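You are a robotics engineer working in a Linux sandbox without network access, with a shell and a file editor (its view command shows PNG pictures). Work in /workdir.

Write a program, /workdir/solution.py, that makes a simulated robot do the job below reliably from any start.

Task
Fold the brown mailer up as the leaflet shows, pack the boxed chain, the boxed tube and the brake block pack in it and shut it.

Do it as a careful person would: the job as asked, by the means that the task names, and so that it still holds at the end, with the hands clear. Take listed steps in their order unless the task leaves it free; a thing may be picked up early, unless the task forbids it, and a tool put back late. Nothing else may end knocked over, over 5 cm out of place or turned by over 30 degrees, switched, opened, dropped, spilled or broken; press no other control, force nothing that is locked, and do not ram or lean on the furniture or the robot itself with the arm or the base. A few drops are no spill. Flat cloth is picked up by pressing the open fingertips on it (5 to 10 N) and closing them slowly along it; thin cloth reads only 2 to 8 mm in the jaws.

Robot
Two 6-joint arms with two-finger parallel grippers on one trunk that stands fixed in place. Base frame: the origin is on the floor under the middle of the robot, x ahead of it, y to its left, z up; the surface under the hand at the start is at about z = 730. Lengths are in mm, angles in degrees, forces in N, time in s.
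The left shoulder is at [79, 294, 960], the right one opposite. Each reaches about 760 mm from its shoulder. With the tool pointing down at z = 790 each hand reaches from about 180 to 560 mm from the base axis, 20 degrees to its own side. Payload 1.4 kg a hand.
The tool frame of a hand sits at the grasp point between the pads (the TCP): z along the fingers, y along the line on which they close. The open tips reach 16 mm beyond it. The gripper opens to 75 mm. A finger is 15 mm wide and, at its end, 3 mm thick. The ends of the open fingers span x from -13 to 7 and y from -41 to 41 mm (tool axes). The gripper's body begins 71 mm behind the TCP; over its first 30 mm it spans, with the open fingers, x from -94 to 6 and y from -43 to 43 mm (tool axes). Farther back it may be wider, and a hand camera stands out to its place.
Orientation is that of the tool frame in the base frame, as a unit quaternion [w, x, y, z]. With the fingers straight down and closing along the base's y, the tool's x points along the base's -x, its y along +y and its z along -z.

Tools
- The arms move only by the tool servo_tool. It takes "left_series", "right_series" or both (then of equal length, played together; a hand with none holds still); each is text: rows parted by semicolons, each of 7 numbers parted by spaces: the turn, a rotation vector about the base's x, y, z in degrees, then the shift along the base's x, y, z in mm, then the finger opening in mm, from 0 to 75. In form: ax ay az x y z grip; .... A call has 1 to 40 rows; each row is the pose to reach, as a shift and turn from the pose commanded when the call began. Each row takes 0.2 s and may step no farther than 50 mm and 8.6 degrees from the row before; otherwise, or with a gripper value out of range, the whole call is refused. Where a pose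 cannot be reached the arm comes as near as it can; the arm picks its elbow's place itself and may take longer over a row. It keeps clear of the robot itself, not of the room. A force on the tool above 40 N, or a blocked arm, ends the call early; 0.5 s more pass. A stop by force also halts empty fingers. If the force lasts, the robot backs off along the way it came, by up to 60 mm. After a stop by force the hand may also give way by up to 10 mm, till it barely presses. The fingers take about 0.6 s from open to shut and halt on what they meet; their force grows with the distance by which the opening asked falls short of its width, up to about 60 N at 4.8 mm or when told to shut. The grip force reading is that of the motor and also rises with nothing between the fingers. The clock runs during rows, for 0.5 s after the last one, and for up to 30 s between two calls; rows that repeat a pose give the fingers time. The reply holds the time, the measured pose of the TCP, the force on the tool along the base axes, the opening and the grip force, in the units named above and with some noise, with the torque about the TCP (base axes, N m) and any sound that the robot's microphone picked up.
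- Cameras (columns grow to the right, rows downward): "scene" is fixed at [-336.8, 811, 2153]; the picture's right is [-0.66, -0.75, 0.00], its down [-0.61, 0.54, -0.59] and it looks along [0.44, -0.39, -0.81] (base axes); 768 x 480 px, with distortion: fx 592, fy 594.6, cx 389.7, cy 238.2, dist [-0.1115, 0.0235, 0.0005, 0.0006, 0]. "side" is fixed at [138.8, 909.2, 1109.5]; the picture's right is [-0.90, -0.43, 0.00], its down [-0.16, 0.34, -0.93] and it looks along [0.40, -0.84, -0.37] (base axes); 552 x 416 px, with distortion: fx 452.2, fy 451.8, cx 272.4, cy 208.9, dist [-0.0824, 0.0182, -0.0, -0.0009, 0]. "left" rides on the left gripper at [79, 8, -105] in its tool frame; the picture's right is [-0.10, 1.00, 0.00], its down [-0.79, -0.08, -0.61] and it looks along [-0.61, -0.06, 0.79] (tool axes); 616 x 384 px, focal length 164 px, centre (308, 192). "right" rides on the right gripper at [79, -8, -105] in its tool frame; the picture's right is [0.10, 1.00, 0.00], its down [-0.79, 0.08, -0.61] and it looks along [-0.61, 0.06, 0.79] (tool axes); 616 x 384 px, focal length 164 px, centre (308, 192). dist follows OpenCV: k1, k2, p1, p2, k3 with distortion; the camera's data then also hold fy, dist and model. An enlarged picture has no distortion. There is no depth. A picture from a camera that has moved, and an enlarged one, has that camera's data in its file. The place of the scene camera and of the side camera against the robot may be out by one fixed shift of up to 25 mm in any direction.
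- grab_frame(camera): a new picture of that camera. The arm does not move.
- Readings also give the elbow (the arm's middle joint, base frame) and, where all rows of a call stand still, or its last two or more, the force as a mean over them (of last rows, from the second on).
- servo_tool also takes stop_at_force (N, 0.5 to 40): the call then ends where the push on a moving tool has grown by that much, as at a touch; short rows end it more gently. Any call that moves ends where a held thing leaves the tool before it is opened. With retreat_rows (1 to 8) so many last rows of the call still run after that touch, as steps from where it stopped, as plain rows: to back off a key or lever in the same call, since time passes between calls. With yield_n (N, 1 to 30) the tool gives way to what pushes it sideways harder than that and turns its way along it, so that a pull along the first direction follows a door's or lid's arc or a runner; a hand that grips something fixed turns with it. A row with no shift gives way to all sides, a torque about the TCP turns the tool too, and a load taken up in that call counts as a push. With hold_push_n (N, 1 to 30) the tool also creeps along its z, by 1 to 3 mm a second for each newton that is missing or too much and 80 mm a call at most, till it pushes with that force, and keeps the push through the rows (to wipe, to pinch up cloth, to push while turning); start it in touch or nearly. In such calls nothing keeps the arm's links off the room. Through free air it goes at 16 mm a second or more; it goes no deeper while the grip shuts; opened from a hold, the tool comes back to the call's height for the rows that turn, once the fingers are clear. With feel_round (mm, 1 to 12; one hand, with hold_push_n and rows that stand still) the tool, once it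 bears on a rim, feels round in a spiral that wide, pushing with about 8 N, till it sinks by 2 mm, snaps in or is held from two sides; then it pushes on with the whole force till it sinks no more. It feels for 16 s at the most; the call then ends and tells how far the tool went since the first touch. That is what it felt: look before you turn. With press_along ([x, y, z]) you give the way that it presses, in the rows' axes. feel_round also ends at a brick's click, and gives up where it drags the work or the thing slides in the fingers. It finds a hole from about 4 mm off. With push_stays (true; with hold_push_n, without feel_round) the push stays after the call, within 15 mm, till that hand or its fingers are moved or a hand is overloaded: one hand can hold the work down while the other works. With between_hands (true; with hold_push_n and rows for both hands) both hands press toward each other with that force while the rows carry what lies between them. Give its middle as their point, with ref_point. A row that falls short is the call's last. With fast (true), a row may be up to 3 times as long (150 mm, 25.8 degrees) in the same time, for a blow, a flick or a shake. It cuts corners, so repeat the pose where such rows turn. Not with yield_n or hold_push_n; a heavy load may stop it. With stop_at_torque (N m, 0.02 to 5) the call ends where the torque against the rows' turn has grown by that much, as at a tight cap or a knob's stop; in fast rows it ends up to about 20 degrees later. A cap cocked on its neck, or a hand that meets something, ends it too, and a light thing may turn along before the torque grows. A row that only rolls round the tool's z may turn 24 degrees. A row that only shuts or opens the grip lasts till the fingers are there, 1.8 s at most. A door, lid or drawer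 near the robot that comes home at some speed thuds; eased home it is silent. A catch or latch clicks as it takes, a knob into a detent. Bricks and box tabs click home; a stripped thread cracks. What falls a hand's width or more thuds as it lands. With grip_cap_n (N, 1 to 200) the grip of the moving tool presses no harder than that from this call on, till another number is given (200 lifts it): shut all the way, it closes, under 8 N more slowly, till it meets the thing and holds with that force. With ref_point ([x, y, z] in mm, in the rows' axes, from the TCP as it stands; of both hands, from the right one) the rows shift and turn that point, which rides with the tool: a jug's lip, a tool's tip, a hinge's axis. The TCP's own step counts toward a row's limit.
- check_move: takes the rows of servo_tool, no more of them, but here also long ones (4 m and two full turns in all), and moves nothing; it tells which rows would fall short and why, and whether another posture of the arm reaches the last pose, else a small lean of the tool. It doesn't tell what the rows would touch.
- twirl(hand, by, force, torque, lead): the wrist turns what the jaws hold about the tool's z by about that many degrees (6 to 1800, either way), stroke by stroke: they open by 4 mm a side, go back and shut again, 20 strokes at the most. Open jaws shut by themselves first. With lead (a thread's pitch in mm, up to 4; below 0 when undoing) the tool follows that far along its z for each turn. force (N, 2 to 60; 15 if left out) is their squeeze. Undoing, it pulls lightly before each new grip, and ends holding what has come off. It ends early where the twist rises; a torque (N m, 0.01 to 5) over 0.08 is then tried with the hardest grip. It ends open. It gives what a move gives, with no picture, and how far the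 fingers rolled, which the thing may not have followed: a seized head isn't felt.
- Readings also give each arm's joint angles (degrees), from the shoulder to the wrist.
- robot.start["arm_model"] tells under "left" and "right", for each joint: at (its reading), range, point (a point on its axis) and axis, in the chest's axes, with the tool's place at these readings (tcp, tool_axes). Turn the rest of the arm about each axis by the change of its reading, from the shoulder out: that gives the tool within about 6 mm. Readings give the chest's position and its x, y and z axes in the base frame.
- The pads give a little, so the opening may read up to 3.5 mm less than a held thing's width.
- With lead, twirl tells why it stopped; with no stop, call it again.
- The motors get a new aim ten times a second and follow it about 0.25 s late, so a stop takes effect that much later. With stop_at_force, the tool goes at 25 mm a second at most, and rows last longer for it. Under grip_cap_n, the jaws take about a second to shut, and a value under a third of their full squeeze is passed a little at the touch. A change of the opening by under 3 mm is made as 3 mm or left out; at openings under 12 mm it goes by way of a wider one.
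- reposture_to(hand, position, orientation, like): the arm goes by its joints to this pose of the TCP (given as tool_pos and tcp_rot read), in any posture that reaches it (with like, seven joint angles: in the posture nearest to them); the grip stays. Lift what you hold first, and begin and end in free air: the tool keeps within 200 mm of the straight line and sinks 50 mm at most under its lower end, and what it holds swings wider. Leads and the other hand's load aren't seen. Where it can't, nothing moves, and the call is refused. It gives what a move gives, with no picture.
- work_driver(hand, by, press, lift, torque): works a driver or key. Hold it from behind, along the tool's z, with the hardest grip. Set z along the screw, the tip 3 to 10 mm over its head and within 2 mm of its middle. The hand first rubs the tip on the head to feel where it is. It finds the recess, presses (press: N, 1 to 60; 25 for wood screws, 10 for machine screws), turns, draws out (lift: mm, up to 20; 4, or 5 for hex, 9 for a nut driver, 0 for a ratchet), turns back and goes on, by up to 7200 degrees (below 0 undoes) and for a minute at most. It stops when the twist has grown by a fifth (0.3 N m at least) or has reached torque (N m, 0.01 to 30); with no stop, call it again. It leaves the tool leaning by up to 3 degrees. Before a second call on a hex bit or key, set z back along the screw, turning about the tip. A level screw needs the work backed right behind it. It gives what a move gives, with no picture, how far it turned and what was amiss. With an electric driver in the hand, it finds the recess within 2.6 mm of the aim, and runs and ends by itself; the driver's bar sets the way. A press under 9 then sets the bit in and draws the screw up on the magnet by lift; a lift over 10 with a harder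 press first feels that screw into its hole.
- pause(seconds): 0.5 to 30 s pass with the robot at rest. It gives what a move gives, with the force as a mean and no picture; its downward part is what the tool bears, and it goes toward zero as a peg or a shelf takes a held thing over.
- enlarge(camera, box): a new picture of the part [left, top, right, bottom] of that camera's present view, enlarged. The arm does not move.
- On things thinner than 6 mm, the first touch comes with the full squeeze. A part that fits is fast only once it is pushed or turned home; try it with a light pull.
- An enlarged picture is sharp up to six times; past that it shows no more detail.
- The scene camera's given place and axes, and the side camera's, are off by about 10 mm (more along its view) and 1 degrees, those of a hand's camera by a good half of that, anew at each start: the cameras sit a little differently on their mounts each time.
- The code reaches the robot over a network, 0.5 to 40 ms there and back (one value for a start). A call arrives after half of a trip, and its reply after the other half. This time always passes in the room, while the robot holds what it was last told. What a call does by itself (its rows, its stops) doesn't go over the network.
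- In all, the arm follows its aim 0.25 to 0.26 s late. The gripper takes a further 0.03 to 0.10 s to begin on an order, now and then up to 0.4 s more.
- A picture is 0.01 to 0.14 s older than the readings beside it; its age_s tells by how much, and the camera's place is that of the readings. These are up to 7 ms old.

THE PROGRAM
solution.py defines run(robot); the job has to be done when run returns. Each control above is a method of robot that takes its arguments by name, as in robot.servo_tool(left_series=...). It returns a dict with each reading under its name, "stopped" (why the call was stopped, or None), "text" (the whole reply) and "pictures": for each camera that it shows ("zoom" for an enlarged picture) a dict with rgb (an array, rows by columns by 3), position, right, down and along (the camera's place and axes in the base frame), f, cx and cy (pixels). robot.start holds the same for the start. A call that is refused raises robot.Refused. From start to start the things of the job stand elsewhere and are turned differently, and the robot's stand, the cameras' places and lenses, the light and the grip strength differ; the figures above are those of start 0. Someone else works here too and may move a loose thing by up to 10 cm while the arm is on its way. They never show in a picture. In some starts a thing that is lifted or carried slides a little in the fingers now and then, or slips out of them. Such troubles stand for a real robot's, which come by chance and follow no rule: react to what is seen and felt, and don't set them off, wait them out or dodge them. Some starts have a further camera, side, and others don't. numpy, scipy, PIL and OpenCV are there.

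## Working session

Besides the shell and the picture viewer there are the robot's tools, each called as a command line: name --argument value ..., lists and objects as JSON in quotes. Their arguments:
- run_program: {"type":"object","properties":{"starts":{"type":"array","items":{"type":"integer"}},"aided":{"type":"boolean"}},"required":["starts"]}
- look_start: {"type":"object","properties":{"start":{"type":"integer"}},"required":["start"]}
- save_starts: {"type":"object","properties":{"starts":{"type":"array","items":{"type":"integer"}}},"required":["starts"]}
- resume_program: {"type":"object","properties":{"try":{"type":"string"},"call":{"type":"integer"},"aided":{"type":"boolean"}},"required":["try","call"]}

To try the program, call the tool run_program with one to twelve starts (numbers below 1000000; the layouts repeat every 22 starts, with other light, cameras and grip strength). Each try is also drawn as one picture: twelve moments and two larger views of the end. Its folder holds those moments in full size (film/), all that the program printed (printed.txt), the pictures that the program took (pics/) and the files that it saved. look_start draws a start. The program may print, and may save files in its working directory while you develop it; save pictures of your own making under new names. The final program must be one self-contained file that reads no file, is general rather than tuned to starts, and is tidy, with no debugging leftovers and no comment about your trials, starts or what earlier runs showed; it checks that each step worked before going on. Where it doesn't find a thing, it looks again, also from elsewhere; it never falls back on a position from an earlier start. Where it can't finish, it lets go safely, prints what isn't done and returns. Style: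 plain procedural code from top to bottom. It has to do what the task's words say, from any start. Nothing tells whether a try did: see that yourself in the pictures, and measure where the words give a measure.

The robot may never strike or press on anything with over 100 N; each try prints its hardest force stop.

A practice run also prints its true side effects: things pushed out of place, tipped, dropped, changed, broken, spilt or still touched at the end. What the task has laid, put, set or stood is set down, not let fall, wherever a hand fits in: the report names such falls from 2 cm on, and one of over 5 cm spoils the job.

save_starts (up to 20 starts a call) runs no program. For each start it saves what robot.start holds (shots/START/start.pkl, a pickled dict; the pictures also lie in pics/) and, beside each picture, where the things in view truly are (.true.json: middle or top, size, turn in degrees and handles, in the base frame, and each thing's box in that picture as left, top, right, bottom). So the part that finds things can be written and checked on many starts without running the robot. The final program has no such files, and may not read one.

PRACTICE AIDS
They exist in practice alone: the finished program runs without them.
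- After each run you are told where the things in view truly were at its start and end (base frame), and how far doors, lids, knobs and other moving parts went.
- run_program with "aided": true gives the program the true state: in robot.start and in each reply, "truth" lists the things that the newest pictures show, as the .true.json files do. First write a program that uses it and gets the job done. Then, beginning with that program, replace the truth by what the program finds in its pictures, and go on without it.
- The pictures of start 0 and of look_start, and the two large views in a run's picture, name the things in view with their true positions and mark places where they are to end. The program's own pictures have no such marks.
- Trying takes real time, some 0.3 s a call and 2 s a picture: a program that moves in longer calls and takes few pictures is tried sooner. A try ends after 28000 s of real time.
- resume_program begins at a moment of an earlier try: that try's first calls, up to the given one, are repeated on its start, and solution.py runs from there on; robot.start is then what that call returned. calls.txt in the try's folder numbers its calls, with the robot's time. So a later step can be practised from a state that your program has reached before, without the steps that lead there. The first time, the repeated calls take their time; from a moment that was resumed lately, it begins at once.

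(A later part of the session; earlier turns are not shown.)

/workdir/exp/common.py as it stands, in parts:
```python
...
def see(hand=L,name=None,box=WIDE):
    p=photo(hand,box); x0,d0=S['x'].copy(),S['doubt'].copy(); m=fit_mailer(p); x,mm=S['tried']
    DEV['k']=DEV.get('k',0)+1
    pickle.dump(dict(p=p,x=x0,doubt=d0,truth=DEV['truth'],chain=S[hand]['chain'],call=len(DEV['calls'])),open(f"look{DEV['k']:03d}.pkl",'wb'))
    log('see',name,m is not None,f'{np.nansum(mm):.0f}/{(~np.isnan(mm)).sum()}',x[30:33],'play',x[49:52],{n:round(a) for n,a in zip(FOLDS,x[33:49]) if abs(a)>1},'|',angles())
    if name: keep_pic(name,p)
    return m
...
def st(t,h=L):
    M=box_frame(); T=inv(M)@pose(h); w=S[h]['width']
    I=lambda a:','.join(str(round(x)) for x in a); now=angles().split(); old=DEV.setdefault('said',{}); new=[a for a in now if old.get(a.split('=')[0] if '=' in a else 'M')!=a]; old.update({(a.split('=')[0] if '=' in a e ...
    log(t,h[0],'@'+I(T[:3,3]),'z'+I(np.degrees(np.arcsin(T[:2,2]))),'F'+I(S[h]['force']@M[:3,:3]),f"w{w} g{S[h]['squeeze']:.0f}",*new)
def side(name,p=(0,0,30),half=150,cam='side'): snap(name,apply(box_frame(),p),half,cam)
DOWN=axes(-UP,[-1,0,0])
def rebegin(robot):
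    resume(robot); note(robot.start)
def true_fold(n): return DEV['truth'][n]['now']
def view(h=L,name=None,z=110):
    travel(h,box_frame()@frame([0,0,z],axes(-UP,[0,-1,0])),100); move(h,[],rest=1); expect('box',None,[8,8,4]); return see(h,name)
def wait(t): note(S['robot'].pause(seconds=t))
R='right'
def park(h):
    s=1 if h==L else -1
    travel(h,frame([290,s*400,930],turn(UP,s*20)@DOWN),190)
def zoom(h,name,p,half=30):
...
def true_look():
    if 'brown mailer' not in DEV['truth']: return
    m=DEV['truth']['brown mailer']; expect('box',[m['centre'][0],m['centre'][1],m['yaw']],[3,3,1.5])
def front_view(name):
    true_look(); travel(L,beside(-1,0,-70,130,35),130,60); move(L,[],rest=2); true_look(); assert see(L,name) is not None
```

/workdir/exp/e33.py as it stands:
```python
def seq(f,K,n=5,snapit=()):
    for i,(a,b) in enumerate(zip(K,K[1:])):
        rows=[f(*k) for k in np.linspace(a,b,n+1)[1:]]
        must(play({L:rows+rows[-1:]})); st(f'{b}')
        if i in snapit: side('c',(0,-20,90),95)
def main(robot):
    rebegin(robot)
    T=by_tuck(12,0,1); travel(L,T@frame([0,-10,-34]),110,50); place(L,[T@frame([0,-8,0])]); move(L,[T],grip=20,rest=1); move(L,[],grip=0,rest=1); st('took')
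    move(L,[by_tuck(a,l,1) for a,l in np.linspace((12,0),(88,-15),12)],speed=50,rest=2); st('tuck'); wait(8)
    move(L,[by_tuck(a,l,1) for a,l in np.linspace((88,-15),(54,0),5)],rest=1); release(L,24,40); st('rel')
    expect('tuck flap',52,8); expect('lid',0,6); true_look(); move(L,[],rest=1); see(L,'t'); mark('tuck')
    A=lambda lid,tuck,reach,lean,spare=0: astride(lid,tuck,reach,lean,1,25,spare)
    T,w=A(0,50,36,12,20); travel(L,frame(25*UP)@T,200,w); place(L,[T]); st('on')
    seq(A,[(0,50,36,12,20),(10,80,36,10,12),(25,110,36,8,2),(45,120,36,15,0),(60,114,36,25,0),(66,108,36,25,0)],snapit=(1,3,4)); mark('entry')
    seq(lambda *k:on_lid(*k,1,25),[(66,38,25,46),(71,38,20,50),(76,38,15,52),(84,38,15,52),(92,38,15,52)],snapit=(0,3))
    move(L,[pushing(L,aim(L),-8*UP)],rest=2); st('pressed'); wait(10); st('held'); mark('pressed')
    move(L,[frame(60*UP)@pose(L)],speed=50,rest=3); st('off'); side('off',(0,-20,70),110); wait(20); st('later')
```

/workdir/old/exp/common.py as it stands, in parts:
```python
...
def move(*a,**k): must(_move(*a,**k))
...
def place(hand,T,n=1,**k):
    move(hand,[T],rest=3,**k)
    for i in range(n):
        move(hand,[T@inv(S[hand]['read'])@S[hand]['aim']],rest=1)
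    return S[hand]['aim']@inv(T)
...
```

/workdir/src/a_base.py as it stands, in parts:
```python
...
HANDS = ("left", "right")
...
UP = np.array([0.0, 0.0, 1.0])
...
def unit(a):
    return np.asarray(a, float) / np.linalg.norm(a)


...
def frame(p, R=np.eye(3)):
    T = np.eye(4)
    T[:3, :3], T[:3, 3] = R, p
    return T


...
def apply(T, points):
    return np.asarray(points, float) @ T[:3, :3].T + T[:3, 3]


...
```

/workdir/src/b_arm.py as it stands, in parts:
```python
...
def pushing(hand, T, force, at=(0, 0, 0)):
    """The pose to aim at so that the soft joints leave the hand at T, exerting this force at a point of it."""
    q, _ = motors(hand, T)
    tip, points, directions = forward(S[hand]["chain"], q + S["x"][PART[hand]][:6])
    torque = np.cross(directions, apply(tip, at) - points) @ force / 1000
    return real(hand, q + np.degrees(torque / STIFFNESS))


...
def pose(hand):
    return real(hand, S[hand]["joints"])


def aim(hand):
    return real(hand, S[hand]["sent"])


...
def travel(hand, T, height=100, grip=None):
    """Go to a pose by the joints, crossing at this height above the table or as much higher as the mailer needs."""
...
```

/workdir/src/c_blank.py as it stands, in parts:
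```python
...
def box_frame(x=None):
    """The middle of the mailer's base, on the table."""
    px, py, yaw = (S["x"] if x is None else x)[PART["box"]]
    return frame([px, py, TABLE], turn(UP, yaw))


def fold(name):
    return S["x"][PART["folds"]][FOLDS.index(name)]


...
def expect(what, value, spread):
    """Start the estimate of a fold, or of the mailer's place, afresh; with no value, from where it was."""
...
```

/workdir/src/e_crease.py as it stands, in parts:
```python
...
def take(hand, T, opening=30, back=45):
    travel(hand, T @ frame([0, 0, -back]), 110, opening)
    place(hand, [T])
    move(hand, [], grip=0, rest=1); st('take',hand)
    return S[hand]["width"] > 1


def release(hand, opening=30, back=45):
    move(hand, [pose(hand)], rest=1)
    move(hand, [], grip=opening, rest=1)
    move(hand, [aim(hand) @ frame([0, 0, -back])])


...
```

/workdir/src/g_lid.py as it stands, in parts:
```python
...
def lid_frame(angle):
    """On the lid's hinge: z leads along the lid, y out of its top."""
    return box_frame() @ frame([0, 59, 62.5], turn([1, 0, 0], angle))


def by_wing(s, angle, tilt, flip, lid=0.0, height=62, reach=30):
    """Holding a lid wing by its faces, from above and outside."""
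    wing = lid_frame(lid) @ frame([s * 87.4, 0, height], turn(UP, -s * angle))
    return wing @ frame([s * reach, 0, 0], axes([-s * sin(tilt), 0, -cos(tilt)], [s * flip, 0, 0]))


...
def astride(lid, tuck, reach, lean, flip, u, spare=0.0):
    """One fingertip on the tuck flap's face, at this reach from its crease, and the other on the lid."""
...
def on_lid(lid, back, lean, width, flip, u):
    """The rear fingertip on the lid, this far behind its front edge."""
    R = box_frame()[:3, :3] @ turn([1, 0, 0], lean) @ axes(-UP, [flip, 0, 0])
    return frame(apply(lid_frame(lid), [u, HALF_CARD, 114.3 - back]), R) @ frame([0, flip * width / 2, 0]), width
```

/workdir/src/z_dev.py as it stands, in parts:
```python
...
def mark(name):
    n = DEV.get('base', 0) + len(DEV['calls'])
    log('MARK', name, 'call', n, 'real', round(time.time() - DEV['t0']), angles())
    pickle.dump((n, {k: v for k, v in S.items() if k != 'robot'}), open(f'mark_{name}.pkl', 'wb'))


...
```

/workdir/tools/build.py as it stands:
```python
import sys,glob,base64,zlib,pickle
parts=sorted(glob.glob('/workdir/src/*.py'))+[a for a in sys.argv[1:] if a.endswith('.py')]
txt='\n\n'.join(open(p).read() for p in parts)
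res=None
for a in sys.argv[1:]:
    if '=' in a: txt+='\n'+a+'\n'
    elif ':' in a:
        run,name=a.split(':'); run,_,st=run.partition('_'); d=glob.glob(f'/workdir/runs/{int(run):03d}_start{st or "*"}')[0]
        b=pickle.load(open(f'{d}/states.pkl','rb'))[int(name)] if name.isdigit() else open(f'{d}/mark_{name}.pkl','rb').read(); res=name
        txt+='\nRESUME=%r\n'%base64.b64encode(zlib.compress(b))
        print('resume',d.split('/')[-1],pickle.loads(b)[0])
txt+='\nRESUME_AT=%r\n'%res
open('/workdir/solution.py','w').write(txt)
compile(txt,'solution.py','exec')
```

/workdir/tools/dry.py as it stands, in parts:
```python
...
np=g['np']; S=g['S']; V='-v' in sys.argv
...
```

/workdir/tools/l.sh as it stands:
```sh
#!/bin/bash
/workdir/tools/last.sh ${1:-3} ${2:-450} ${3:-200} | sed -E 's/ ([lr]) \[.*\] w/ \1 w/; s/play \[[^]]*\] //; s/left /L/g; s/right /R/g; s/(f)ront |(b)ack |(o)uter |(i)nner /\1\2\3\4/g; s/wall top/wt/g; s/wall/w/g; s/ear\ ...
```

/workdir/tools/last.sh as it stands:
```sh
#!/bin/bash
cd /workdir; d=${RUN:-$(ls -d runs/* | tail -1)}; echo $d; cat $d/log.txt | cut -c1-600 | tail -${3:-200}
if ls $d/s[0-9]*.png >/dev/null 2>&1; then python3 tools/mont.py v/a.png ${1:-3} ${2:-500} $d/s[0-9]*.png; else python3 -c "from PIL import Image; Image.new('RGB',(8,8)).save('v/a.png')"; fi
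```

resume_program --try "068_start0" --call 492 --aided true

```text
start 0: the program ran to its end; ended at 1083 s after 36 calls; force stops 0; side effects: spares mailer flap is still touched; picture: runs/069_start0/film.png
truly, at the start (base frame, mm): brown mailer middle [407.0, 270.0, 731.0], turned -61.0 degrees; boxed chain middle [454.0, -181.0, 749.0], turned -156.0 degrees; brown mailer inside top [410.0, 272.0, 733.0], turned -61.0 degrees; boxed tube middle [486.0, -257.0, 755.0], turned -159.0 degrees; brake block pack middle [424.0, -111.0, 748.0], turned -157.0 degrees; brown mailer front wall middle [329.0, 226.0, 731.0], turned to 0.0 degrees (shut 90.0, open 0.0); brown mailer right front ear middle [389.0, 121.0, 731.0], turned to -0.0 degrees (shut 90.0, open 0.0); bicycle spares board middle [455.0, -183.0, 734.0], turned -157.0 degrees; brown mailer right outer wall middle [470.0, 157.0, 731.0], turned to -0.0 degrees (shut 90.0, open 0.0); brown mailer left front ear middle [271.0, 333.0, 731.0], turned to -0.0 degrees (shut 90.0, open 0.0); brown mailer right wall top middle [486.0, 127.0, 731.0], turned to 0.0 degrees (shut 90.0, open 0.0); brown mailer back wall middle [485.0, 313.0, 731.0], turned to -0.0 degrees (shut 90.0, open 0.0); brown mailer right inner wall middle [502.0, 98.0, 731.0], turned to 0.0 degrees (shut 90.0, open 0.0); brown mailer left outer wall middle [344.0, 382.0, 731.0], turned to -0.0 degrees (shut 90.0, open 0.0); brown mailer right back ear middle [543.0, 207.0, 731.0], turned to 0.0 degrees (shut 90.0, open 0.0); brown mailer left wall top middle [328.0, 412.0, 731.0], turned to 0.0 degrees (shut 90.0, open 0.0)
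truly, at the end (base frame, mm): brown mailer middle [425.0, 169.0, 731.0], turned -126.0 degrees; boxed chain middle [451.0, 222.0, 743.0], turned 148.0 degrees; brown mailer inside top [429.0, 167.0, 733.0], turned -126.0 degrees; boxed tube middle [393.0, 115.0, 749.0], turned 150.0 degrees; brake block pack middle [418.0, 170.0, 742.0], turned 149.0 degrees; brown mailer lid middle [464.0, 141.0, 849.0], turned to 10.5 degrees (shut 90.0, open 0.0); brown mailer tuck flap middle [434.0, 163.0, 913.0], turned to 61.7 degrees (shut 90.0, open 0.0); brown mailer right lid wing middle [393.0, 81.0, 846.0], turned to 82.0 degrees (shut 90.0, open 0.0); brown mailer left lid wing middle [497.0, 226.0, 845.0], turned to 85.8 degrees (shut 90.0, open 0.0); brown mailer right wall top middle [370.0, 92.0, 793.0], turned to 90.1 degrees (shut 90.0, open 0.0); brown mailer back wall middle [473.0, 135.0, 762.0], turned to 90.5 degrees (shut 90.0, open 0.0); brown mailer right inner wall middle [372.0, 95.0, 762.0], turned to 89.3 degrees (shut 90.0, open 0.0); brown mailer right outer wall middle [368.0, 89.0, 762.0], turned to 89.5 degrees (shut 90.0, open 0.0); brown mailer left wall top middle [481.0, 246.0, 793.0], turned to 80.7 degrees (shut 90.0, open 0.0); brown mailer front wall middle [377.0, 204.0, 762.0], turned to 89.7 degrees (shut 90.0, open 0.0); brown mailer left inner wall middle [479.0, 243.0, 764.0], turned to 98.5 degrees (shut 90.0, open 0.0)
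truly, parts that move: brown mailer front wall turns from 90 (shut) to 0 (open) degrees: 0 at the start, 0 to 90.5 on the way, 89.7 at the end; brown mailer right front ear turns from 90 (shut) to 0 (open) degrees: -0 at the start, -0 to 89.5 on the way, 89.5 at the end; brown mailer right outer wall turns from 90 (shut) to 0 (open) degrees: -0 at the start, -0 to 89.6 on the way, 89.5 at the end; brown mailer left front ear turns from 90 (shut) to 0 (open) degrees: -0 at the start, -0 to -0 on the way, -0 at the end; brown mailer right wall top turns from 90 (shut) to 0 (open) degrees: 0 at the start, 0 to 90.1 on the way, 90.1 at the end; brown mailer back wall turns from 90 (shut) to 0 (open) degrees: -0 at the start, -0 to 91.3 on the way, 90.5 at the end; brown mailer right inner wall turns from 90 (shut) to 0 (open) degrees: 0 at the start, 0 to 96 on the way, 89.3 at the end; brown mailer left outer wall turns from 90 (shut) to 0 (open) degrees: -0 at the start, -0 to 89.6 on the way, 89.6 at the end
```

```bash
cd /workdir && tools/l.sh 3 450 | sed -E 's/\{fw.*Lfe/{/; s/Lbe.*Liw//; s/Rfe.*Riw//'
```

```text
runs/069_start0
[497 1005s] took l @1,50,207 z0,11 F-2,9,2 w2.1 g60 M442,151,731,-124,t0 BW=90 FW=90 LIW=98 LLW=86 LWT=81 LID=2 RIW=96 RLW=82 ROW=90 RWT=83 TF=8
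[498 1011s] tuck l @-1,59,186 z0,73 F1,-3,4 w2.1 g60 M458,144,731,-124,t0 BW=88 LID=-2 TF=77
[503 1024s] rel l @-4,5,224 z0,55 F0,5,0 w24.1 g0 M457,145,731,-124,t0 BW=91 LID=2 TF=44
[505 1024s] see t True 55/78 [ 455.6  143.4 -123.8] {:89, :98, Llid wing:76, :97, Rlid wing:82} | M457,145,731,-124,t0 BW=91 FW=90 LIW=98 LLW=86 LWT=8
[505 1024s] MARK tuck call 505 real 151 M457,145,731,-124,t0 BW=91 FW=90 LIW=98 LLW=86 LWT=81 LID=2 RFE=90 RIW=96 RLW=82 RWT=83 TF=44
[508 1031s] on l @26,56,206 z0,12 F-3,11,3 w49.0 g0 RFE=90 TF=46
[509 1032s] (10, 80, 36, 10, 12) l @26,28,183 z1,10 F-1,3,4 w49.0 g0 LID=14 TF=68
[510 1034s] (25, 110, 36, 8, 2) l @27,1,148 z1,7 F-1,2,6 w39.8 g0 LID=28 RWT=84 TF=102
[513 1036s] (45, 120, 36, 15, 0) l @27,1,123 z1,18 F-1,4,8 w38.4 g2 TF=132
[514 1038s] (60, 114, 36, 25, 0) l @26,0,113 z1,32 F1,6,6 w42.2 g5 LID=30 RIW=91 RLW=83 RWT=88 TF=134
[516 1040s] (66, 108, 36, 25, 0) l @26,0,106 z1,33 F2,0,10 w48.8 g12 RIW=90 RWT=89 TF=120
[517 1040s] MARK entry call 517 real 173 M457,145,731,-124,t0 BW=91 FW=90 LIW=98 LLW=86 LWT=81 LID=30 RIW=90 RLW=83 ROW=90 RWT=89 TF=120
[518 1042s] (71, 38, 20, 50) l @24,-1,102 z1,29 F2,3,8 w50.7 g13 M453,148,731,-125,t0 LID=27 RIW=89 RLW=82 RWT=90 TF=77
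[520 1044s] (76, 38, 15, 52) l @23,1,98 z1,25 F2,-1,10 w50.8 g10 M450,152,731,-125,t0 LID=22 TF=86
[521 1046s] (84, 38, 15, 52) l @23,3,91 z1,26 F0,1,12 w51.0 g11 LID=24 TF=94
[522 1047s] (92, 38, 15, 52) l @23,5,81 z1,27 F2,3,13 w50.8 g10 LID=25 TF=102
[524 1048s] pressed l @24,3,77 z1,25 F4,-2,20 w51.0 g12 TF=103
[525 1059s] held l @24,3,77 z1,25 F3,-2,20 w51.0 g11
[525 1059s] MARK pressed call 525 real 211 M450,152,731,-125,t0 BW=91 FW=90 LIW=98 LLW=86 LWT=81 LID=25 RIW=89 RLW=82 ROW=90 RWT=90 TF=103
[526 1062s] off l @22,3,135 z0,25 F0,1,-3 w53.0 g0 M425,169,731,-126,t0 LID=10 TF=62
[528 1083s] later l @22,3,135 z0,25 F-1,1,-4 w53.0 g0 BW=90
[528 1083s] real time 240.8708074092865
```

View /workdir/v/a.png

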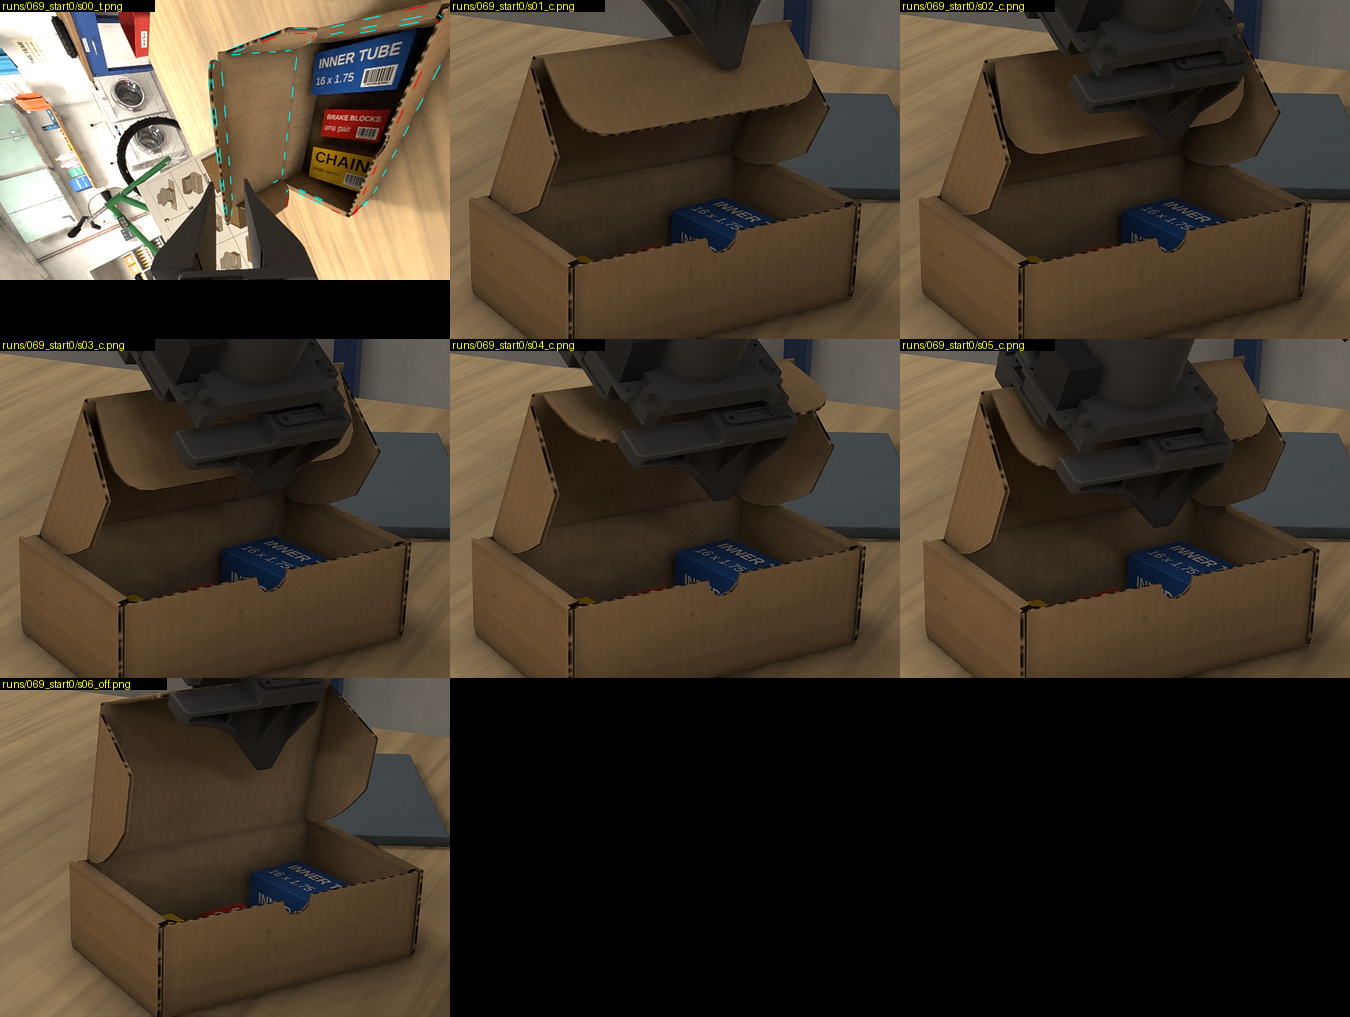

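```bash
cd /workdir && python3 - <<'EOF'
s=open('exp/e33.py').read()
s=s.replace("    rebegin(robot)\n","""    rebegin(robot)
    for s in (-1,1):
        G=lambda a: by_wing(s,a,68,1,0,72,39)
        take(L,G(86),30,34)
        move(L,[G(a) for a in np.linspace(86,150,12)],speed=50,rest=2); st('150'); move(L,[G(156)],speed=50,rest=2); st('156')
        wait(12); st('held')
        move(L,[G(a) for a in np.linspace(150,95,6)],rest=1); release(L,20,40); st('rel')
        expect(HANDS[s>0]+' lid wing',90,3); expect('lid',0,6); expect('tuck flap',0,6); front_view(None)
    mark('wings')
""")
s=s.replace("(88,-15)","(76,0)").replace("(54,0)","(47,0)").replace("A(0,50,36,12,20)","A(0,44,36,12,20)").replace("[(0,50,36,12,20)","[(0,44,36,12,20)").replace("snapit=(1,3,4)","snapit=(2,3,4)")
open('exp/e34.py','w').write(s)
EOF
python3 tools/build.py exp/common.py exp/e34.py 68:wings && python3 tools/dry.py
```

```text
resume 068_start0 492
take>travel:4 left ROOM 4 row 7/8 [379.  79. 877.] [ 39.   2. 158. -49. 101.   3.]
release>move:7 left ROOM 3 row 1/2 [381.  92. 879.] [ 31.   0. 159. -48.  84.  -4.]
dry ok
```

resume_program --try "068_start0" --call 492 --aided true

```text
start 0: the program ran to its end; ended at 1117 s after 60 calls; force stops 1, the hardest at 42 N; side effects: spares mailer lid is still touched; spares mailer flap is still touched; picture: runs/070_start0/film.png
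truly, at the start (base frame, mm): brown mailer middle [407.0, 270.0, 731.0], turned -61.0 degrees; boxed chain middle [454.0, -181.0, 749.0], turned -156.0 degrees; brown mailer inside top [410.0, 272.0, 733.0], turned -61.0 degrees; boxed tube middle [486.0, -257.0, 755.0], turned -159.0 degrees; brake block pack middle [424.0, -111.0, 748.0], turned -157.0 degrees; brown mailer front wall middle [329.0, 226.0, 731.0], turned to 0.0 degrees (shut 90.0, open 0.0); brown mailer right front ear middle [389.0, 121.0, 731.0], turned to -0.0 degrees (shut 90.0, open 0.0); bicycle spares board middle [455.0, -183.0, 734.0], turned -157.0 degrees; brown mailer right outer wall middle [470.0, 157.0, 731.0], turned to -0.0 degrees (shut 90.0, open 0.0); brown mailer left front ear middle [271.0, 333.0, 731.0], turned to -0.0 degrees (shut 90.0, open 0.0); brown mailer right wall top middle [486.0, 127.0, 731.0], turned to 0.0 degrees (shut 90.0, open 0.0); brown mailer back wall middle [485.0, 313.0, 731.0], turned to -0.0 degrees (shut 90.0, open 0.0); brown mailer right inner wall middle [502.0, 98.0, 731.0], turned to 0.0 degrees (shut 90.0, open 0.0); brown mailer left outer wall middle [344.0, 382.0, 731.0], turned to -0.0 degrees (shut 90.0, open 0.0); brown mailer right back ear middle [543.0, 207.0, 731.0], turned to 0.0 degrees (shut 90.0, open 0.0); brown mailer left wall top middle [328.0, 412.0, 731.0], turned to 0.0 degrees (shut 90.0, open 0.0)
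truly, at the end (base frame, mm): brown mailer middle [459.0, 147.0, 731.0], turned -122.0 degrees; boxed chain middle [480.0, 203.0, 743.0], turned 152.0 degrees; brown mailer inside top [462.0, 145.0, 733.0], turned -122.0 degrees; boxed tube middle [430.0, 92.0, 749.0], turned 153.0 degrees; brake block pack middle [451.0, 149.0, 742.0], turned 152.0 degrees; brown mailer tuck flap middle [412.0, 176.0, 811.0], turned to 94.1 degrees (shut 90.0, open 0.0); brown mailer lid middle [464.0, 144.0, 815.0], turned to 68.2 degrees (shut 90.0, open 0.0); brown mailer front wall middle [409.0, 178.0, 762.0], turned to 91.3 degrees (shut 90.0, open 0.0); brown mailer right lid wing middle [410.0, 75.0, 794.0], turned to 90.3 degrees (shut 90.0, open 0.0); brown mailer right wall top middle [408.0, 67.0, 793.0], turned to 83.4 degrees (shut 90.0, open 0.0); brown mailer right inner wall middle [410.0, 70.0, 763.0], turned to 95.9 degrees (shut 90.0, open 0.0); brown mailer right outer wall middle [407.0, 64.0, 762.0], turned to 89.6 degrees (shut 90.0, open 0.0); brown mailer back wall middle [509.0, 116.0, 762.0], turned to 89.2 degrees (shut 90.0, open 0.0); brown mailer left lid wing middle [502.0, 222.0, 794.0], turned to 92.0 degrees (shut 90.0, open 0.0); brown mailer left wall top middle [509.0, 228.0, 793.0], turned to 80.8 degrees (shut 90.0, open 0.0); brown mailer left front ear middle [482.0, 245.0, 760.0], turned to 89.5 degrees (shut 90.0, open 0.0)
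truly, parts that move: brown mailer front wall turns from 90 (shut) to 0 (open) degrees: 0 at the start, 0 to 91.3 on the way, 91.3 at the end; brown mailer right front ear turns from 90 (shut) to 0 (open) degrees: -0 at the start, -0 to 89.5 on the way, 89.5 at the end; brown mailer right outer wall turns from 90 (shut) to 0 (open) degrees: -0 at the start, -0 to 89.6 on the way, 89.6 at the end; brown mailer left front ear turns from 90 (shut) to 0 (open) degrees: -0 at the start, -0 to 89.5 on the way, 89.5 at the end; brown mailer right wall top turns from 90 (shut) to 0 (open) degrees: 0 at the start, 0 to 83.4 on the way, 83.4 at the end; brown mailer back wall turns from 90 (shut) to 0 (open) degrees: -0 at the start, -0 to 91.3 on the way, 89.2 at the end; brown mailer right inner wall turns from 90 (shut) to 0 (open) degrees: 0 at the start, 0 to 95.9 on the way, 95.9 at the end; brown mailer left outer wall turns from 90 (shut) to 0 (open) degrees: -0 at the start, -0 to 89.6 on the way, 89.6 at the end
```

```bash
cd /workdir && tools/l.sh 3 450 | sed -E 's/\{fw.*Lfe/{/; s/Lbe.*Liw//; s/Rfe.*Riw//'
```

```text
runs/070_start0
[496 1003s] take l @-90,20,135 z4,68 F-1,1,1 w2.0 g60 M441,152,731,-124,t0 BW=89 FW=90 LIW=98 LLW=86 LOW=90 LWT=81 RIW=96 RLW=82 RWT=83
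[497 1009s] 150 l @-55,39,134 z-53,27 F0,-6,4 w2.0 g60 M441,152,731,-123,t0 LLW=148
[498 1010s] 156 l @-53,42,135 z-58,22 F-3,-6,0 w2.0 g60 M441,152,732,-123,t0 LLW=154
[499 1022s] held l @-53,42,135 z-58,22 F-2,-6,0 w2.0 g60 M442,152,731,-123,t0
[503 1028s] rel l @-86,-16,153 z-6,67 F-1,4,-4 w20.0 g0 M441,151,731,-123,t0 BW=90 LLW=92
[506 1031s] see None True 43/59 [ 439.8  150.6 -122.4] {:89, :98, Llid wing:88, :97, Rlid wing:80} | M441,151,731,-123,t0 FW=90 LIW=98 LLW=92 LOW=90 LWT=81 RIW=96 
[510 1037s] take l @90,21,133 z-4,67 F1,-2,5 w2.1 g60 BW=89 RLW=85 ROW=90
[511 1042s] 150 l @56,33,133 z54,27 F5,-5,1 w2.0 g61 M439,153,731,-127,t0 BW=90 LID=-3 RLW=145
[512 1044s] 156 l @53,39,134 z58,22 F7,-7,0 w2.0 g60 M441,153,732,-127,t0 RLW=151
[513 1056s] held l @53,39,134 z58,22 F7,-6,1 w2.0 g60
[517 1062s] rel l @78,-13,155 z4,68 F1,5,-2 w20.0 g0 M445,153,731,-125,t0 RLW=90
[520 1065s] see None True 42/53 [ 444.6  152.7 -124.4] {:89, :98, Llid wing:88, :97, Rlid wing:90} | M445,153,731,-125,t0 FW=90 LIW=98 LLW=92 LOW=90 LWT=81 R
[520 1065s] MARK wings call 520 real 106 M445,153,731,-125,t0 FW=90 LIW=98 LLW=92 LOW=90 LWT=81 RIW=96 RLW=90 ROW=90 RWT=83
[525 1073s] took l @-1,51,206 z0,11 F2,-4,0 w2.0 g60 M446,153,732,-125,t0 LID=3 TF=8
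[526 1078s] tuck l @0,29,186 z0,76 F2,-1,6 w2.1 g60 M448,153,731,-125,t0 TF=73
[531 1093s] rel l @-5,7,228 z-1,47 F-2,6,1 w24.1 g0 M447,154,731,-125,t0 TF=42
[533 1094s] see t True 62/82 [ 445.2  154.4 -124.6] {:89, :98, Llid wing:89, :97, Rlid wing:90} | M447,154,731,-125,t0 BW=90 FW=90 LIW=98 LLW=92 LOW=
[533 1094s] MARK tuck call 533 real 151 M447,154,731,-125,t0 BW=90 FW=90 LIW=98 LLW=92 LOW=90 LWT=81 RIW=96 RLW=90 RWT=83 TF=42
[536 1099s] on l @25,57,208 z0,12 F0,5,1 w46.0 g0 LID=2 RFE=90 TF=44
[537 1101s] (10, 80, 36, 10, 12) l @26,28,183 z1,10 F-2,7,5 w49.0 g0 BW=91 LID=14 TF=67
[538 1103s] (25, 110, 36, 8, 2) l @28,-8,146 z1,5 F-3,3,5 w39.9 g1 LID=33 TF=87
[539 1104s] (45, 120, 36, 15, 0) l @28,-24,111 z1,12 F-1,3,2 w39.8 g0 M459,148,731,-122,t0 LID=56 TF=75
[542 1106s] (60, 114, 36, 25, 0) l @28,-30,92 z1,24 F-1,4,2 w42.8 g0 LFE=90 LID=66 TF=80
[544 1108s] (66, 108, 36, 25, 0) l @27,-29,87 z1,25 F2,-6,7 w48.9 g0 M459,147,731,-122,t0 TF=83
[545 1108s] MARK entry call 545 real 171 M459,147,731,-122,t0 BW=91 FW=90 LFE=90 LLW=92 LWT=81 LID=66 RIW=96 RLW=90 ROW=90 RWT=83 TF=83
[546 1110s] (71, 38, 20, 50) l @29,-31,87 z2,21 F-1,-8,9 w49.9 g3 TF=77
[548 1112s] (76, 38, 15, 52) l @30,-30,86 z2,17 F0,-8,13 w53.2 g2 TF=75
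[549 1114s] (84, 38, 15, 52) l @30,-25,82 z2,20 F-1,-7,24 w51.0 g2 BW=90 LID=67 TF=86
[550 1116s] (92, 38, 15, 52) l @31,-24,75 z3,20 F-3,-10,32 w51.2 g4 LID=68 TF=94
[552 1117s] STOPPED stopped in row 3 (Lhand):the force on the tool passed its limit at 42 N (the readings are from after the stop); the commanded pose is now the measured one
[552 1117s]   File "solution.py", line 1033, in main
    move(L,[pushing(L,aim(L),-8*UP)],rest=2); st(pressed); wait(10); st(held); mark(pressed)
  File "solution.py", line 239, in move
    raise RuntimeError(why)
RuntimeError:stopped in row 3 (Lhand):the force on the tool passed its limit at 42 N (the readings are from after the stop); the commanded pose is now the measured one
[552 1117s] real time 187.1179027557373
```

View /workdir/v/a.png

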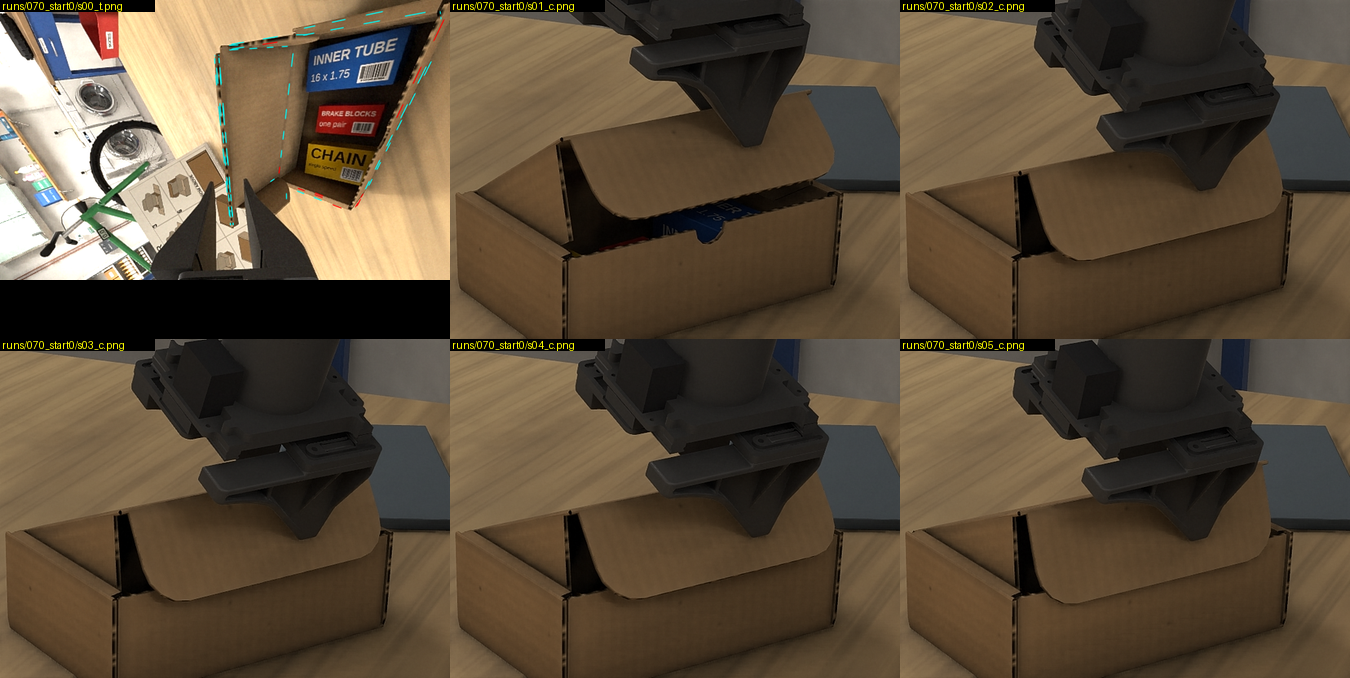

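```bash
cd /workdir
python3 - <<'EOF'
s=open('exp/e33.py').read()
open('exp/common.py','a').write(s[:s.index('def main')])
EOF
cat > exp/e35.py <<'EOF'
def main(robot):
    rebegin(robot)
    def A(lid,tuck,reach,lean,spare,f):
        T,w=astride(lid,tuck,reach,lean,1,25,spare)
        return pushing(L,T,f*unit(apply(lid_frame(0),[25,0,0])-apply(T,[0,w/2,0])),[0,w/2,0]),w
    T,w=A(0,42,44,10,20,0); travel(L,frame(20*UP)@T,200,w); place(L,[T]); st('on')
    seq(A,[(0,42,44,10,20,0),(0,80,43,8,12,3),(0,115,42,4,4,4),(0,150,42,0,0,4)],8,snapit=(2,)); wait(12); st('held'); mark('over')
    seq(A,[(0,150,42,0,0,4),(20,130,42,5,0,3),(45,122,42,18,0,3),(60,120,42,28,0,3),(68,116,42,32,0,3)],6,snapit=(2,3)); mark('entry')
    seq(lambda *k:on_lid(*k,1,25),[(68,47,32,49),(70,47,22,54),(73,47,14,62),(80,47,10,66),(90,47,10,66)],snapit=(1,3))
    move(L,[pushing(L,aim(L),-8*UP)],rest=2); st('pressed'); wait(10); st('held'); mark('pressed')
    move(L,[frame(60*UP)@pose(L)],speed=50,rest=3); st('off'); side('off',(0,-20,70),110); wait(20); st('later')
EOF
python3 tools/build.py exp/common.py exp/e35.py 70:tuck && python3 tools/dry.py
```

```text
resume 070_start0 533
dry ok
```

resume_program --try "070_start0" --call 533 --aided true

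```text
start 0: the program ran to its end; ended at 1171 s after 26 calls; force stops 0; side effects: spares mailer flap is still touched; picture: runs/071_start0/film.png
truly, at the start (base frame, mm): brown mailer middle [407.0, 270.0, 731.0], turned -61.0 degrees; boxed chain middle [454.0, -181.0, 749.0], turned -156.0 degrees; brown mailer inside top [410.0, 272.0, 733.0], turned -61.0 degrees; boxed tube middle [486.0, -257.0, 755.0], turned -159.0 degrees; brake block pack middle [424.0, -111.0, 748.0], turned -157.0 degrees; brown mailer front wall middle [329.0, 226.0, 731.0], turned to 0.0 degrees (shut 90.0, open 0.0); brown mailer right front ear middle [389.0, 121.0, 731.0], turned to -0.0 degrees (shut 90.0, open 0.0); bicycle spares board middle [455.0, -183.0, 734.0], turned -157.0 degrees; brown mailer right outer wall middle [470.0, 157.0, 731.0], turned to -0.0 degrees (shut 90.0, open 0.0); brown mailer left front ear middle [271.0, 333.0, 731.0], turned to -0.0 degrees (shut 90.0, open 0.0); brown mailer right wall top middle [486.0, 127.0, 731.0], turned to 0.0 degrees (shut 90.0, open 0.0); brown mailer back wall middle [485.0, 313.0, 731.0], turned to -0.0 degrees (shut 90.0, open 0.0); brown mailer right inner wall middle [502.0, 98.0, 731.0], turned to 0.0 degrees (shut 90.0, open 0.0); brown mailer left outer wall middle [344.0, 382.0, 731.0], turned to -0.0 degrees (shut 90.0, open 0.0); brown mailer right back ear middle [543.0, 207.0, 731.0], turned to 0.0 degrees (shut 90.0, open 0.0); brown mailer left wall top middle [328.0, 412.0, 731.0], turned to 0.0 degrees (shut 90.0, open 0.0)
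truly, at the end (base frame, mm): brown mailer middle [417.0, 178.0, 731.0], turned -127.0 degrees; boxed chain middle [445.0, 230.0, 743.0], turned 147.0 degrees; brown mailer inside top [420.0, 175.0, 733.0], turned -127.0 degrees; boxed tube middle [383.0, 125.0, 749.0], turned 148.0 degrees; brake block pack middle [410.0, 179.0, 742.0], turned 147.0 degrees; brown mailer tuck flap middle [423.0, 173.0, 903.0], turned to 82.7 degrees (shut 90.0, open 0.0); brown mailer lid middle [454.0, 149.0, 849.0], turned to 10.8 degrees (shut 90.0, open 0.0); brown mailer right lid wing middle [383.0, 94.0, 845.0], turned to 90.3 degrees (shut 90.0, open 0.0); brown mailer left lid wing middle [489.0, 231.0, 845.0], turned to 91.9 degrees (shut 90.0, open 0.0); brown mailer right wall top middle [359.0, 102.0, 793.0], turned to 83.4 degrees (shut 90.0, open 0.0); brown mailer back wall middle [463.0, 142.0, 762.0], turned to 90.6 degrees (shut 90.0, open 0.0); brown mailer right inner wall middle [361.0, 105.0, 763.0], turned to 95.9 degrees (shut 90.0, open 0.0); brown mailer right outer wall middle [357.0, 99.0, 762.0], turned to 89.6 degrees (shut 90.0, open 0.0); brown mailer front wall middle [369.0, 214.0, 762.0], turned to 89.7 degrees (shut 90.0, open 0.0); brown mailer left wall top middle [474.0, 253.0, 793.0], turned to 80.8 degrees (shut 90.0, open 0.0); brown mailer left inner wall middle [472.0, 250.0, 764.0], turned to 98.5 degrees (shut 90.0, open 0.0)
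truly, parts that move: brown mailer front wall turns from 90 (shut) to 0 (open) degrees: 0 at the start, 0 to 89.7 on the way, 89.7 at the end; brown mailer right front ear turns from 90 (shut) to 0 (open) degrees: -0 at the start, -0 to 89.5 on the way, 89.5 at the end; brown mailer right outer wall turns from 90 (shut) to 0 (open) degrees: -0 at the start, -0 to 89.6 on the way, 89.6 at the end; brown mailer left front ear turns from 90 (shut) to 0 (open) degrees: -0 at the start, -0 to -0 on the way, -0 at the end; brown mailer right wall top turns from 90 (shut) to 0 (open) degrees: 0 at the start, 0 to 83.4 on the way, 83.4 at the end; brown mailer back wall turns from 90 (shut) to 0 (open) degrees: -0 at the start, -0 to 91.3 on the way, 90.6 at the end; brown mailer right inner wall turns from 90 (shut) to 0 (open) degrees: 0 at the start, 0 to 95.9 on the way, 95.9 at the end; brown mailer left outer wall turns from 90 (shut) to 0 (open) degrees: -0 at the start, -0 to 89.6 on the way, 89.6 at the end
```

```bash
cd /workdir && tools/l.sh 3 450 | sed -E 's/\{fw.*Lfe/{/; s/Lbe.*Liw//; s/Rfe.*Riw//'
```

```text
runs/071_start0
[536 1099s] on l @25,55,214 z0,10 F-3,11,2 w50.1 g0 M447,154,731,-125,t0 BW=90 FW=90 LLW=92 LWT=81 LID=2 RFE=90 RIW=96 RLW=90 ROW=90 RWT=83 TF=43
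[537 1101s] (0, 80, 43, 8, 12, 3) l @26,46,189 z0,8 F-2,8,6 w56.0 g0 BW=91 LID=8 TF=68
[538 1104s] (0, 115, 42, 4, 4, 4) l @26,46,165 z1,5 F2,-10,3 w43.2 g0 LID=5 TF=115
[539 1106s] (0, 150, 42, 0, 0, 4) l @25,51,143 z0,1 F0,-1,4 w24.1 g2 BW=90 TF=149
[542 1119s] held l @25,51,143 z0,1 F0,-1,3 w24.1 g1 LIW=98
[542 1119s] MARK over call 542 real 189 M447,154,731,-125,t0 BW=90 FW=90 LIW=98 LLW=92 LWT=81 RIW=96 RLW=90 ROW=90 RWT=83 TF=149
[543 1121s] (20, 130, 42, 5, 0, 3) l @23,32,136 z0,8 F0,8,0 w34.7 g2 M447,154,732,-124,t0 BW=91 LID=8 TF=140
[544 1123s] (45, 122, 42, 18, 0, 3) l @21,12,120 z0,24 F1,-2,0 w41.0 g3 M446,156,732,-124,t0 LID=21 TF=136
[545 1125s] (60, 120, 42, 28, 0, 3) l @21,1,102 z0,33 F0,2,0 w45.0 g2 M439,162,731,-125,t0 LID=28 TF=127
[547 1128s] (68, 116, 42, 32, 0, 3) l @20,-2,94 z0,37 F0,1,7 w49.7 g18 M438,163,731,-125,t0 LID=32 TF=91
[548 1128s] MARK entry call 548 real 208 M438,163,731,-125,t0 BW=91 FW=90 LIW=98 LLW=92 LWT=81 LID=32 RIW=96 RLW=90 ROW=90 RWT=83 TF=91
[549 1130s] (70, 47, 22, 54) l @22,-6,91 z0,27 F1,-2,5 w54.5 g3 M435,166,731,-125,t0 LID=28 TF=95
[550 1132s] (73, 47, 14, 62) l @23,-9,89 z1,20 F1,-3,6 w61.4 g4 LID=27 TF=93
[552 1134s] (80, 47, 10, 66) l @24,-8,83 z1,17 F0,-1,8 w64.9 g4 TF=97
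[553 1136s] (90, 47, 10, 66) l @23,-7,78 z1,18 F2,-4,23 w64.7 g4 BW=90 LID=29 TF=100
[555 1137s] pressed l @24,-11,73 z1,17 F2,-5,24 w64.7 g3
[556 1148s] held l @24,-10,73 z1,17 F2,-4,23 w64.9 g4 M435,166,731,-126,t0 LID=30
[556 1148s] MARK pressed call 556 real 243 M435,166,731,-126,t0 BW=90 FW=90 LIW=98 LLW=92 LWT=81 LID=30 RIW=96 RLW=90 ROW=90 RWT=83 TF=100
[557 1151s] off l @21,-11,132 z1,16 F0,1,-3 w64.2 g0 M417,178,731,-127,t0 BW=91 LID=11 TF=83
[559 1171s] later l @21,-11,132 z1,16 F0,1,-4 w64.2 g0
[559 1171s] real time 274.80797934532166
```

View /workdir/v/a.png

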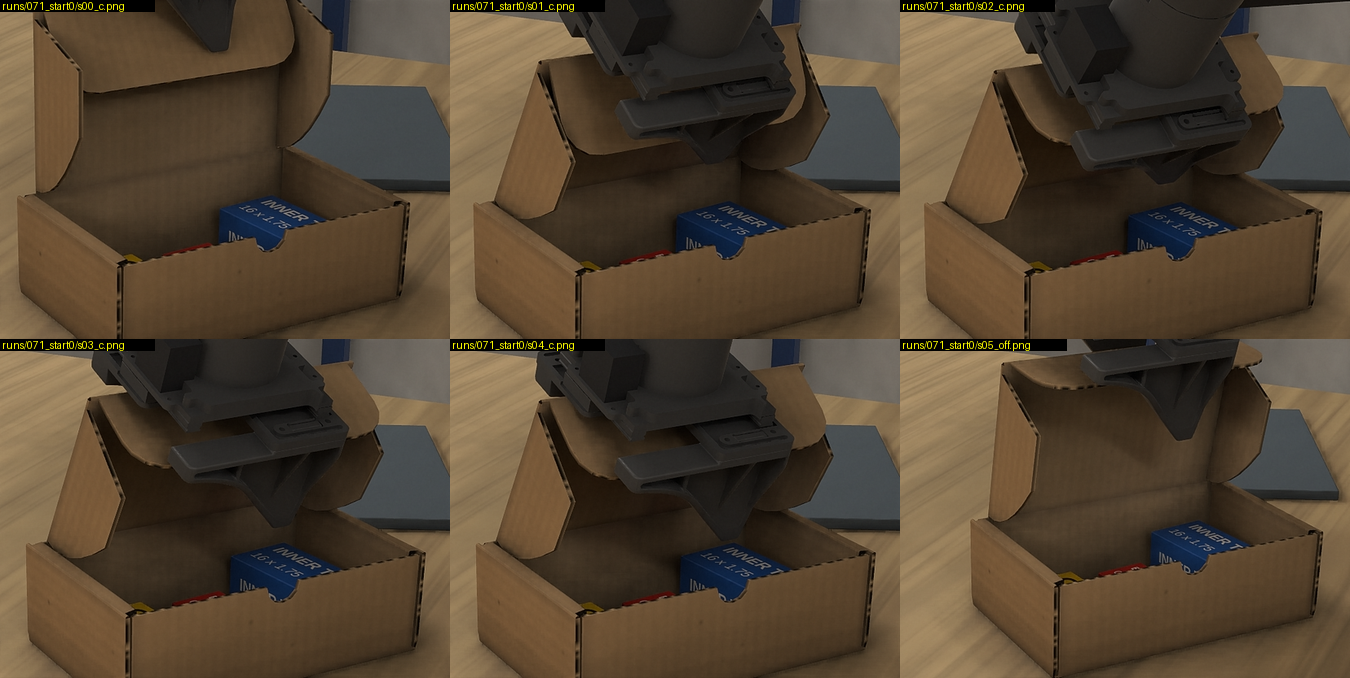

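```bash
cd /workdir && cat > exp/e36.py <<'EOF'
def main(robot):
    rebegin(robot)
    def A(lid,tuck,reach,lean,spare,f=0):
        T,w=astride(lid,tuck,reach,lean,1,25,spare)
        return pushing(L,T,f*box_frame()[:3,1],[0,w/2,0]),w
    def Bk(lid,back,lean,w,f):
        T,w=on_lid(lid,back,lean,w,1,25); return pushing(L,T,-f*lid_frame(lid)[:3,1],[0,-w/2,0]),w
    seq(A,[(0,150,42,0,0),(0,115,42,2,6),(0,100,42,2,8)],5)
    seq(Bk,[(-2,12,2,56,0),(20,14,12,56,1.5),(45,16,20,56,2),(63,18,20,56,2)],6); wait(8); st('held')
    seq(Bk,[(63,18,20,56,2),(35,16,20,56,0),(10,0,20,56,0)],4)
    expect('lid',38,6); expect('tuck flap',89,6); true_look(); see(L,'half'); mark('half')
    a=fold('lid'); t=fold('tuck flap')
    T,w=A(a,t,42,20,6); move(L,[frame(15*UP)@T],grip=w); place(L,[T]); st('on')
    seq(A,[(a,t,42,20,6,0),(a+4,112,42,22,2,2),(58,118,42,28,0,2),(68,116,42,32,0,2)],6,snapit=(1,2)); mark('entry')
    assert true_fold('tuck flap')>98 and true_fold('lid')>55
    seq(Bk,[(68,47,32,49,0),(70,47,22,54,2),(73,47,14,62,2),(80,47,10,66,2),(90,47,10,66,2)],snapit=(1,3))
    move(L,[pushing(L,aim(L),-8*UP)],rest=2); st('pressed'); wait(10); st('held'); mark('pressed')
    move(L,[frame(60*UP)@pose(L)],speed=50,rest=3); st('off'); side('off',(0,-20,70),110); wait(20); st('later')
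EOF
sed -i "s/^def true_fold(n): return .*/def true_fold(n): return DEV['truth'].get(n,{}).get('now',99)/" exp/common.py
python3 tools/build.py exp/common.py exp/e36.py 71:over && python3 tools/dry.py
```

```text
resume 071_start0 542
dry ok
```

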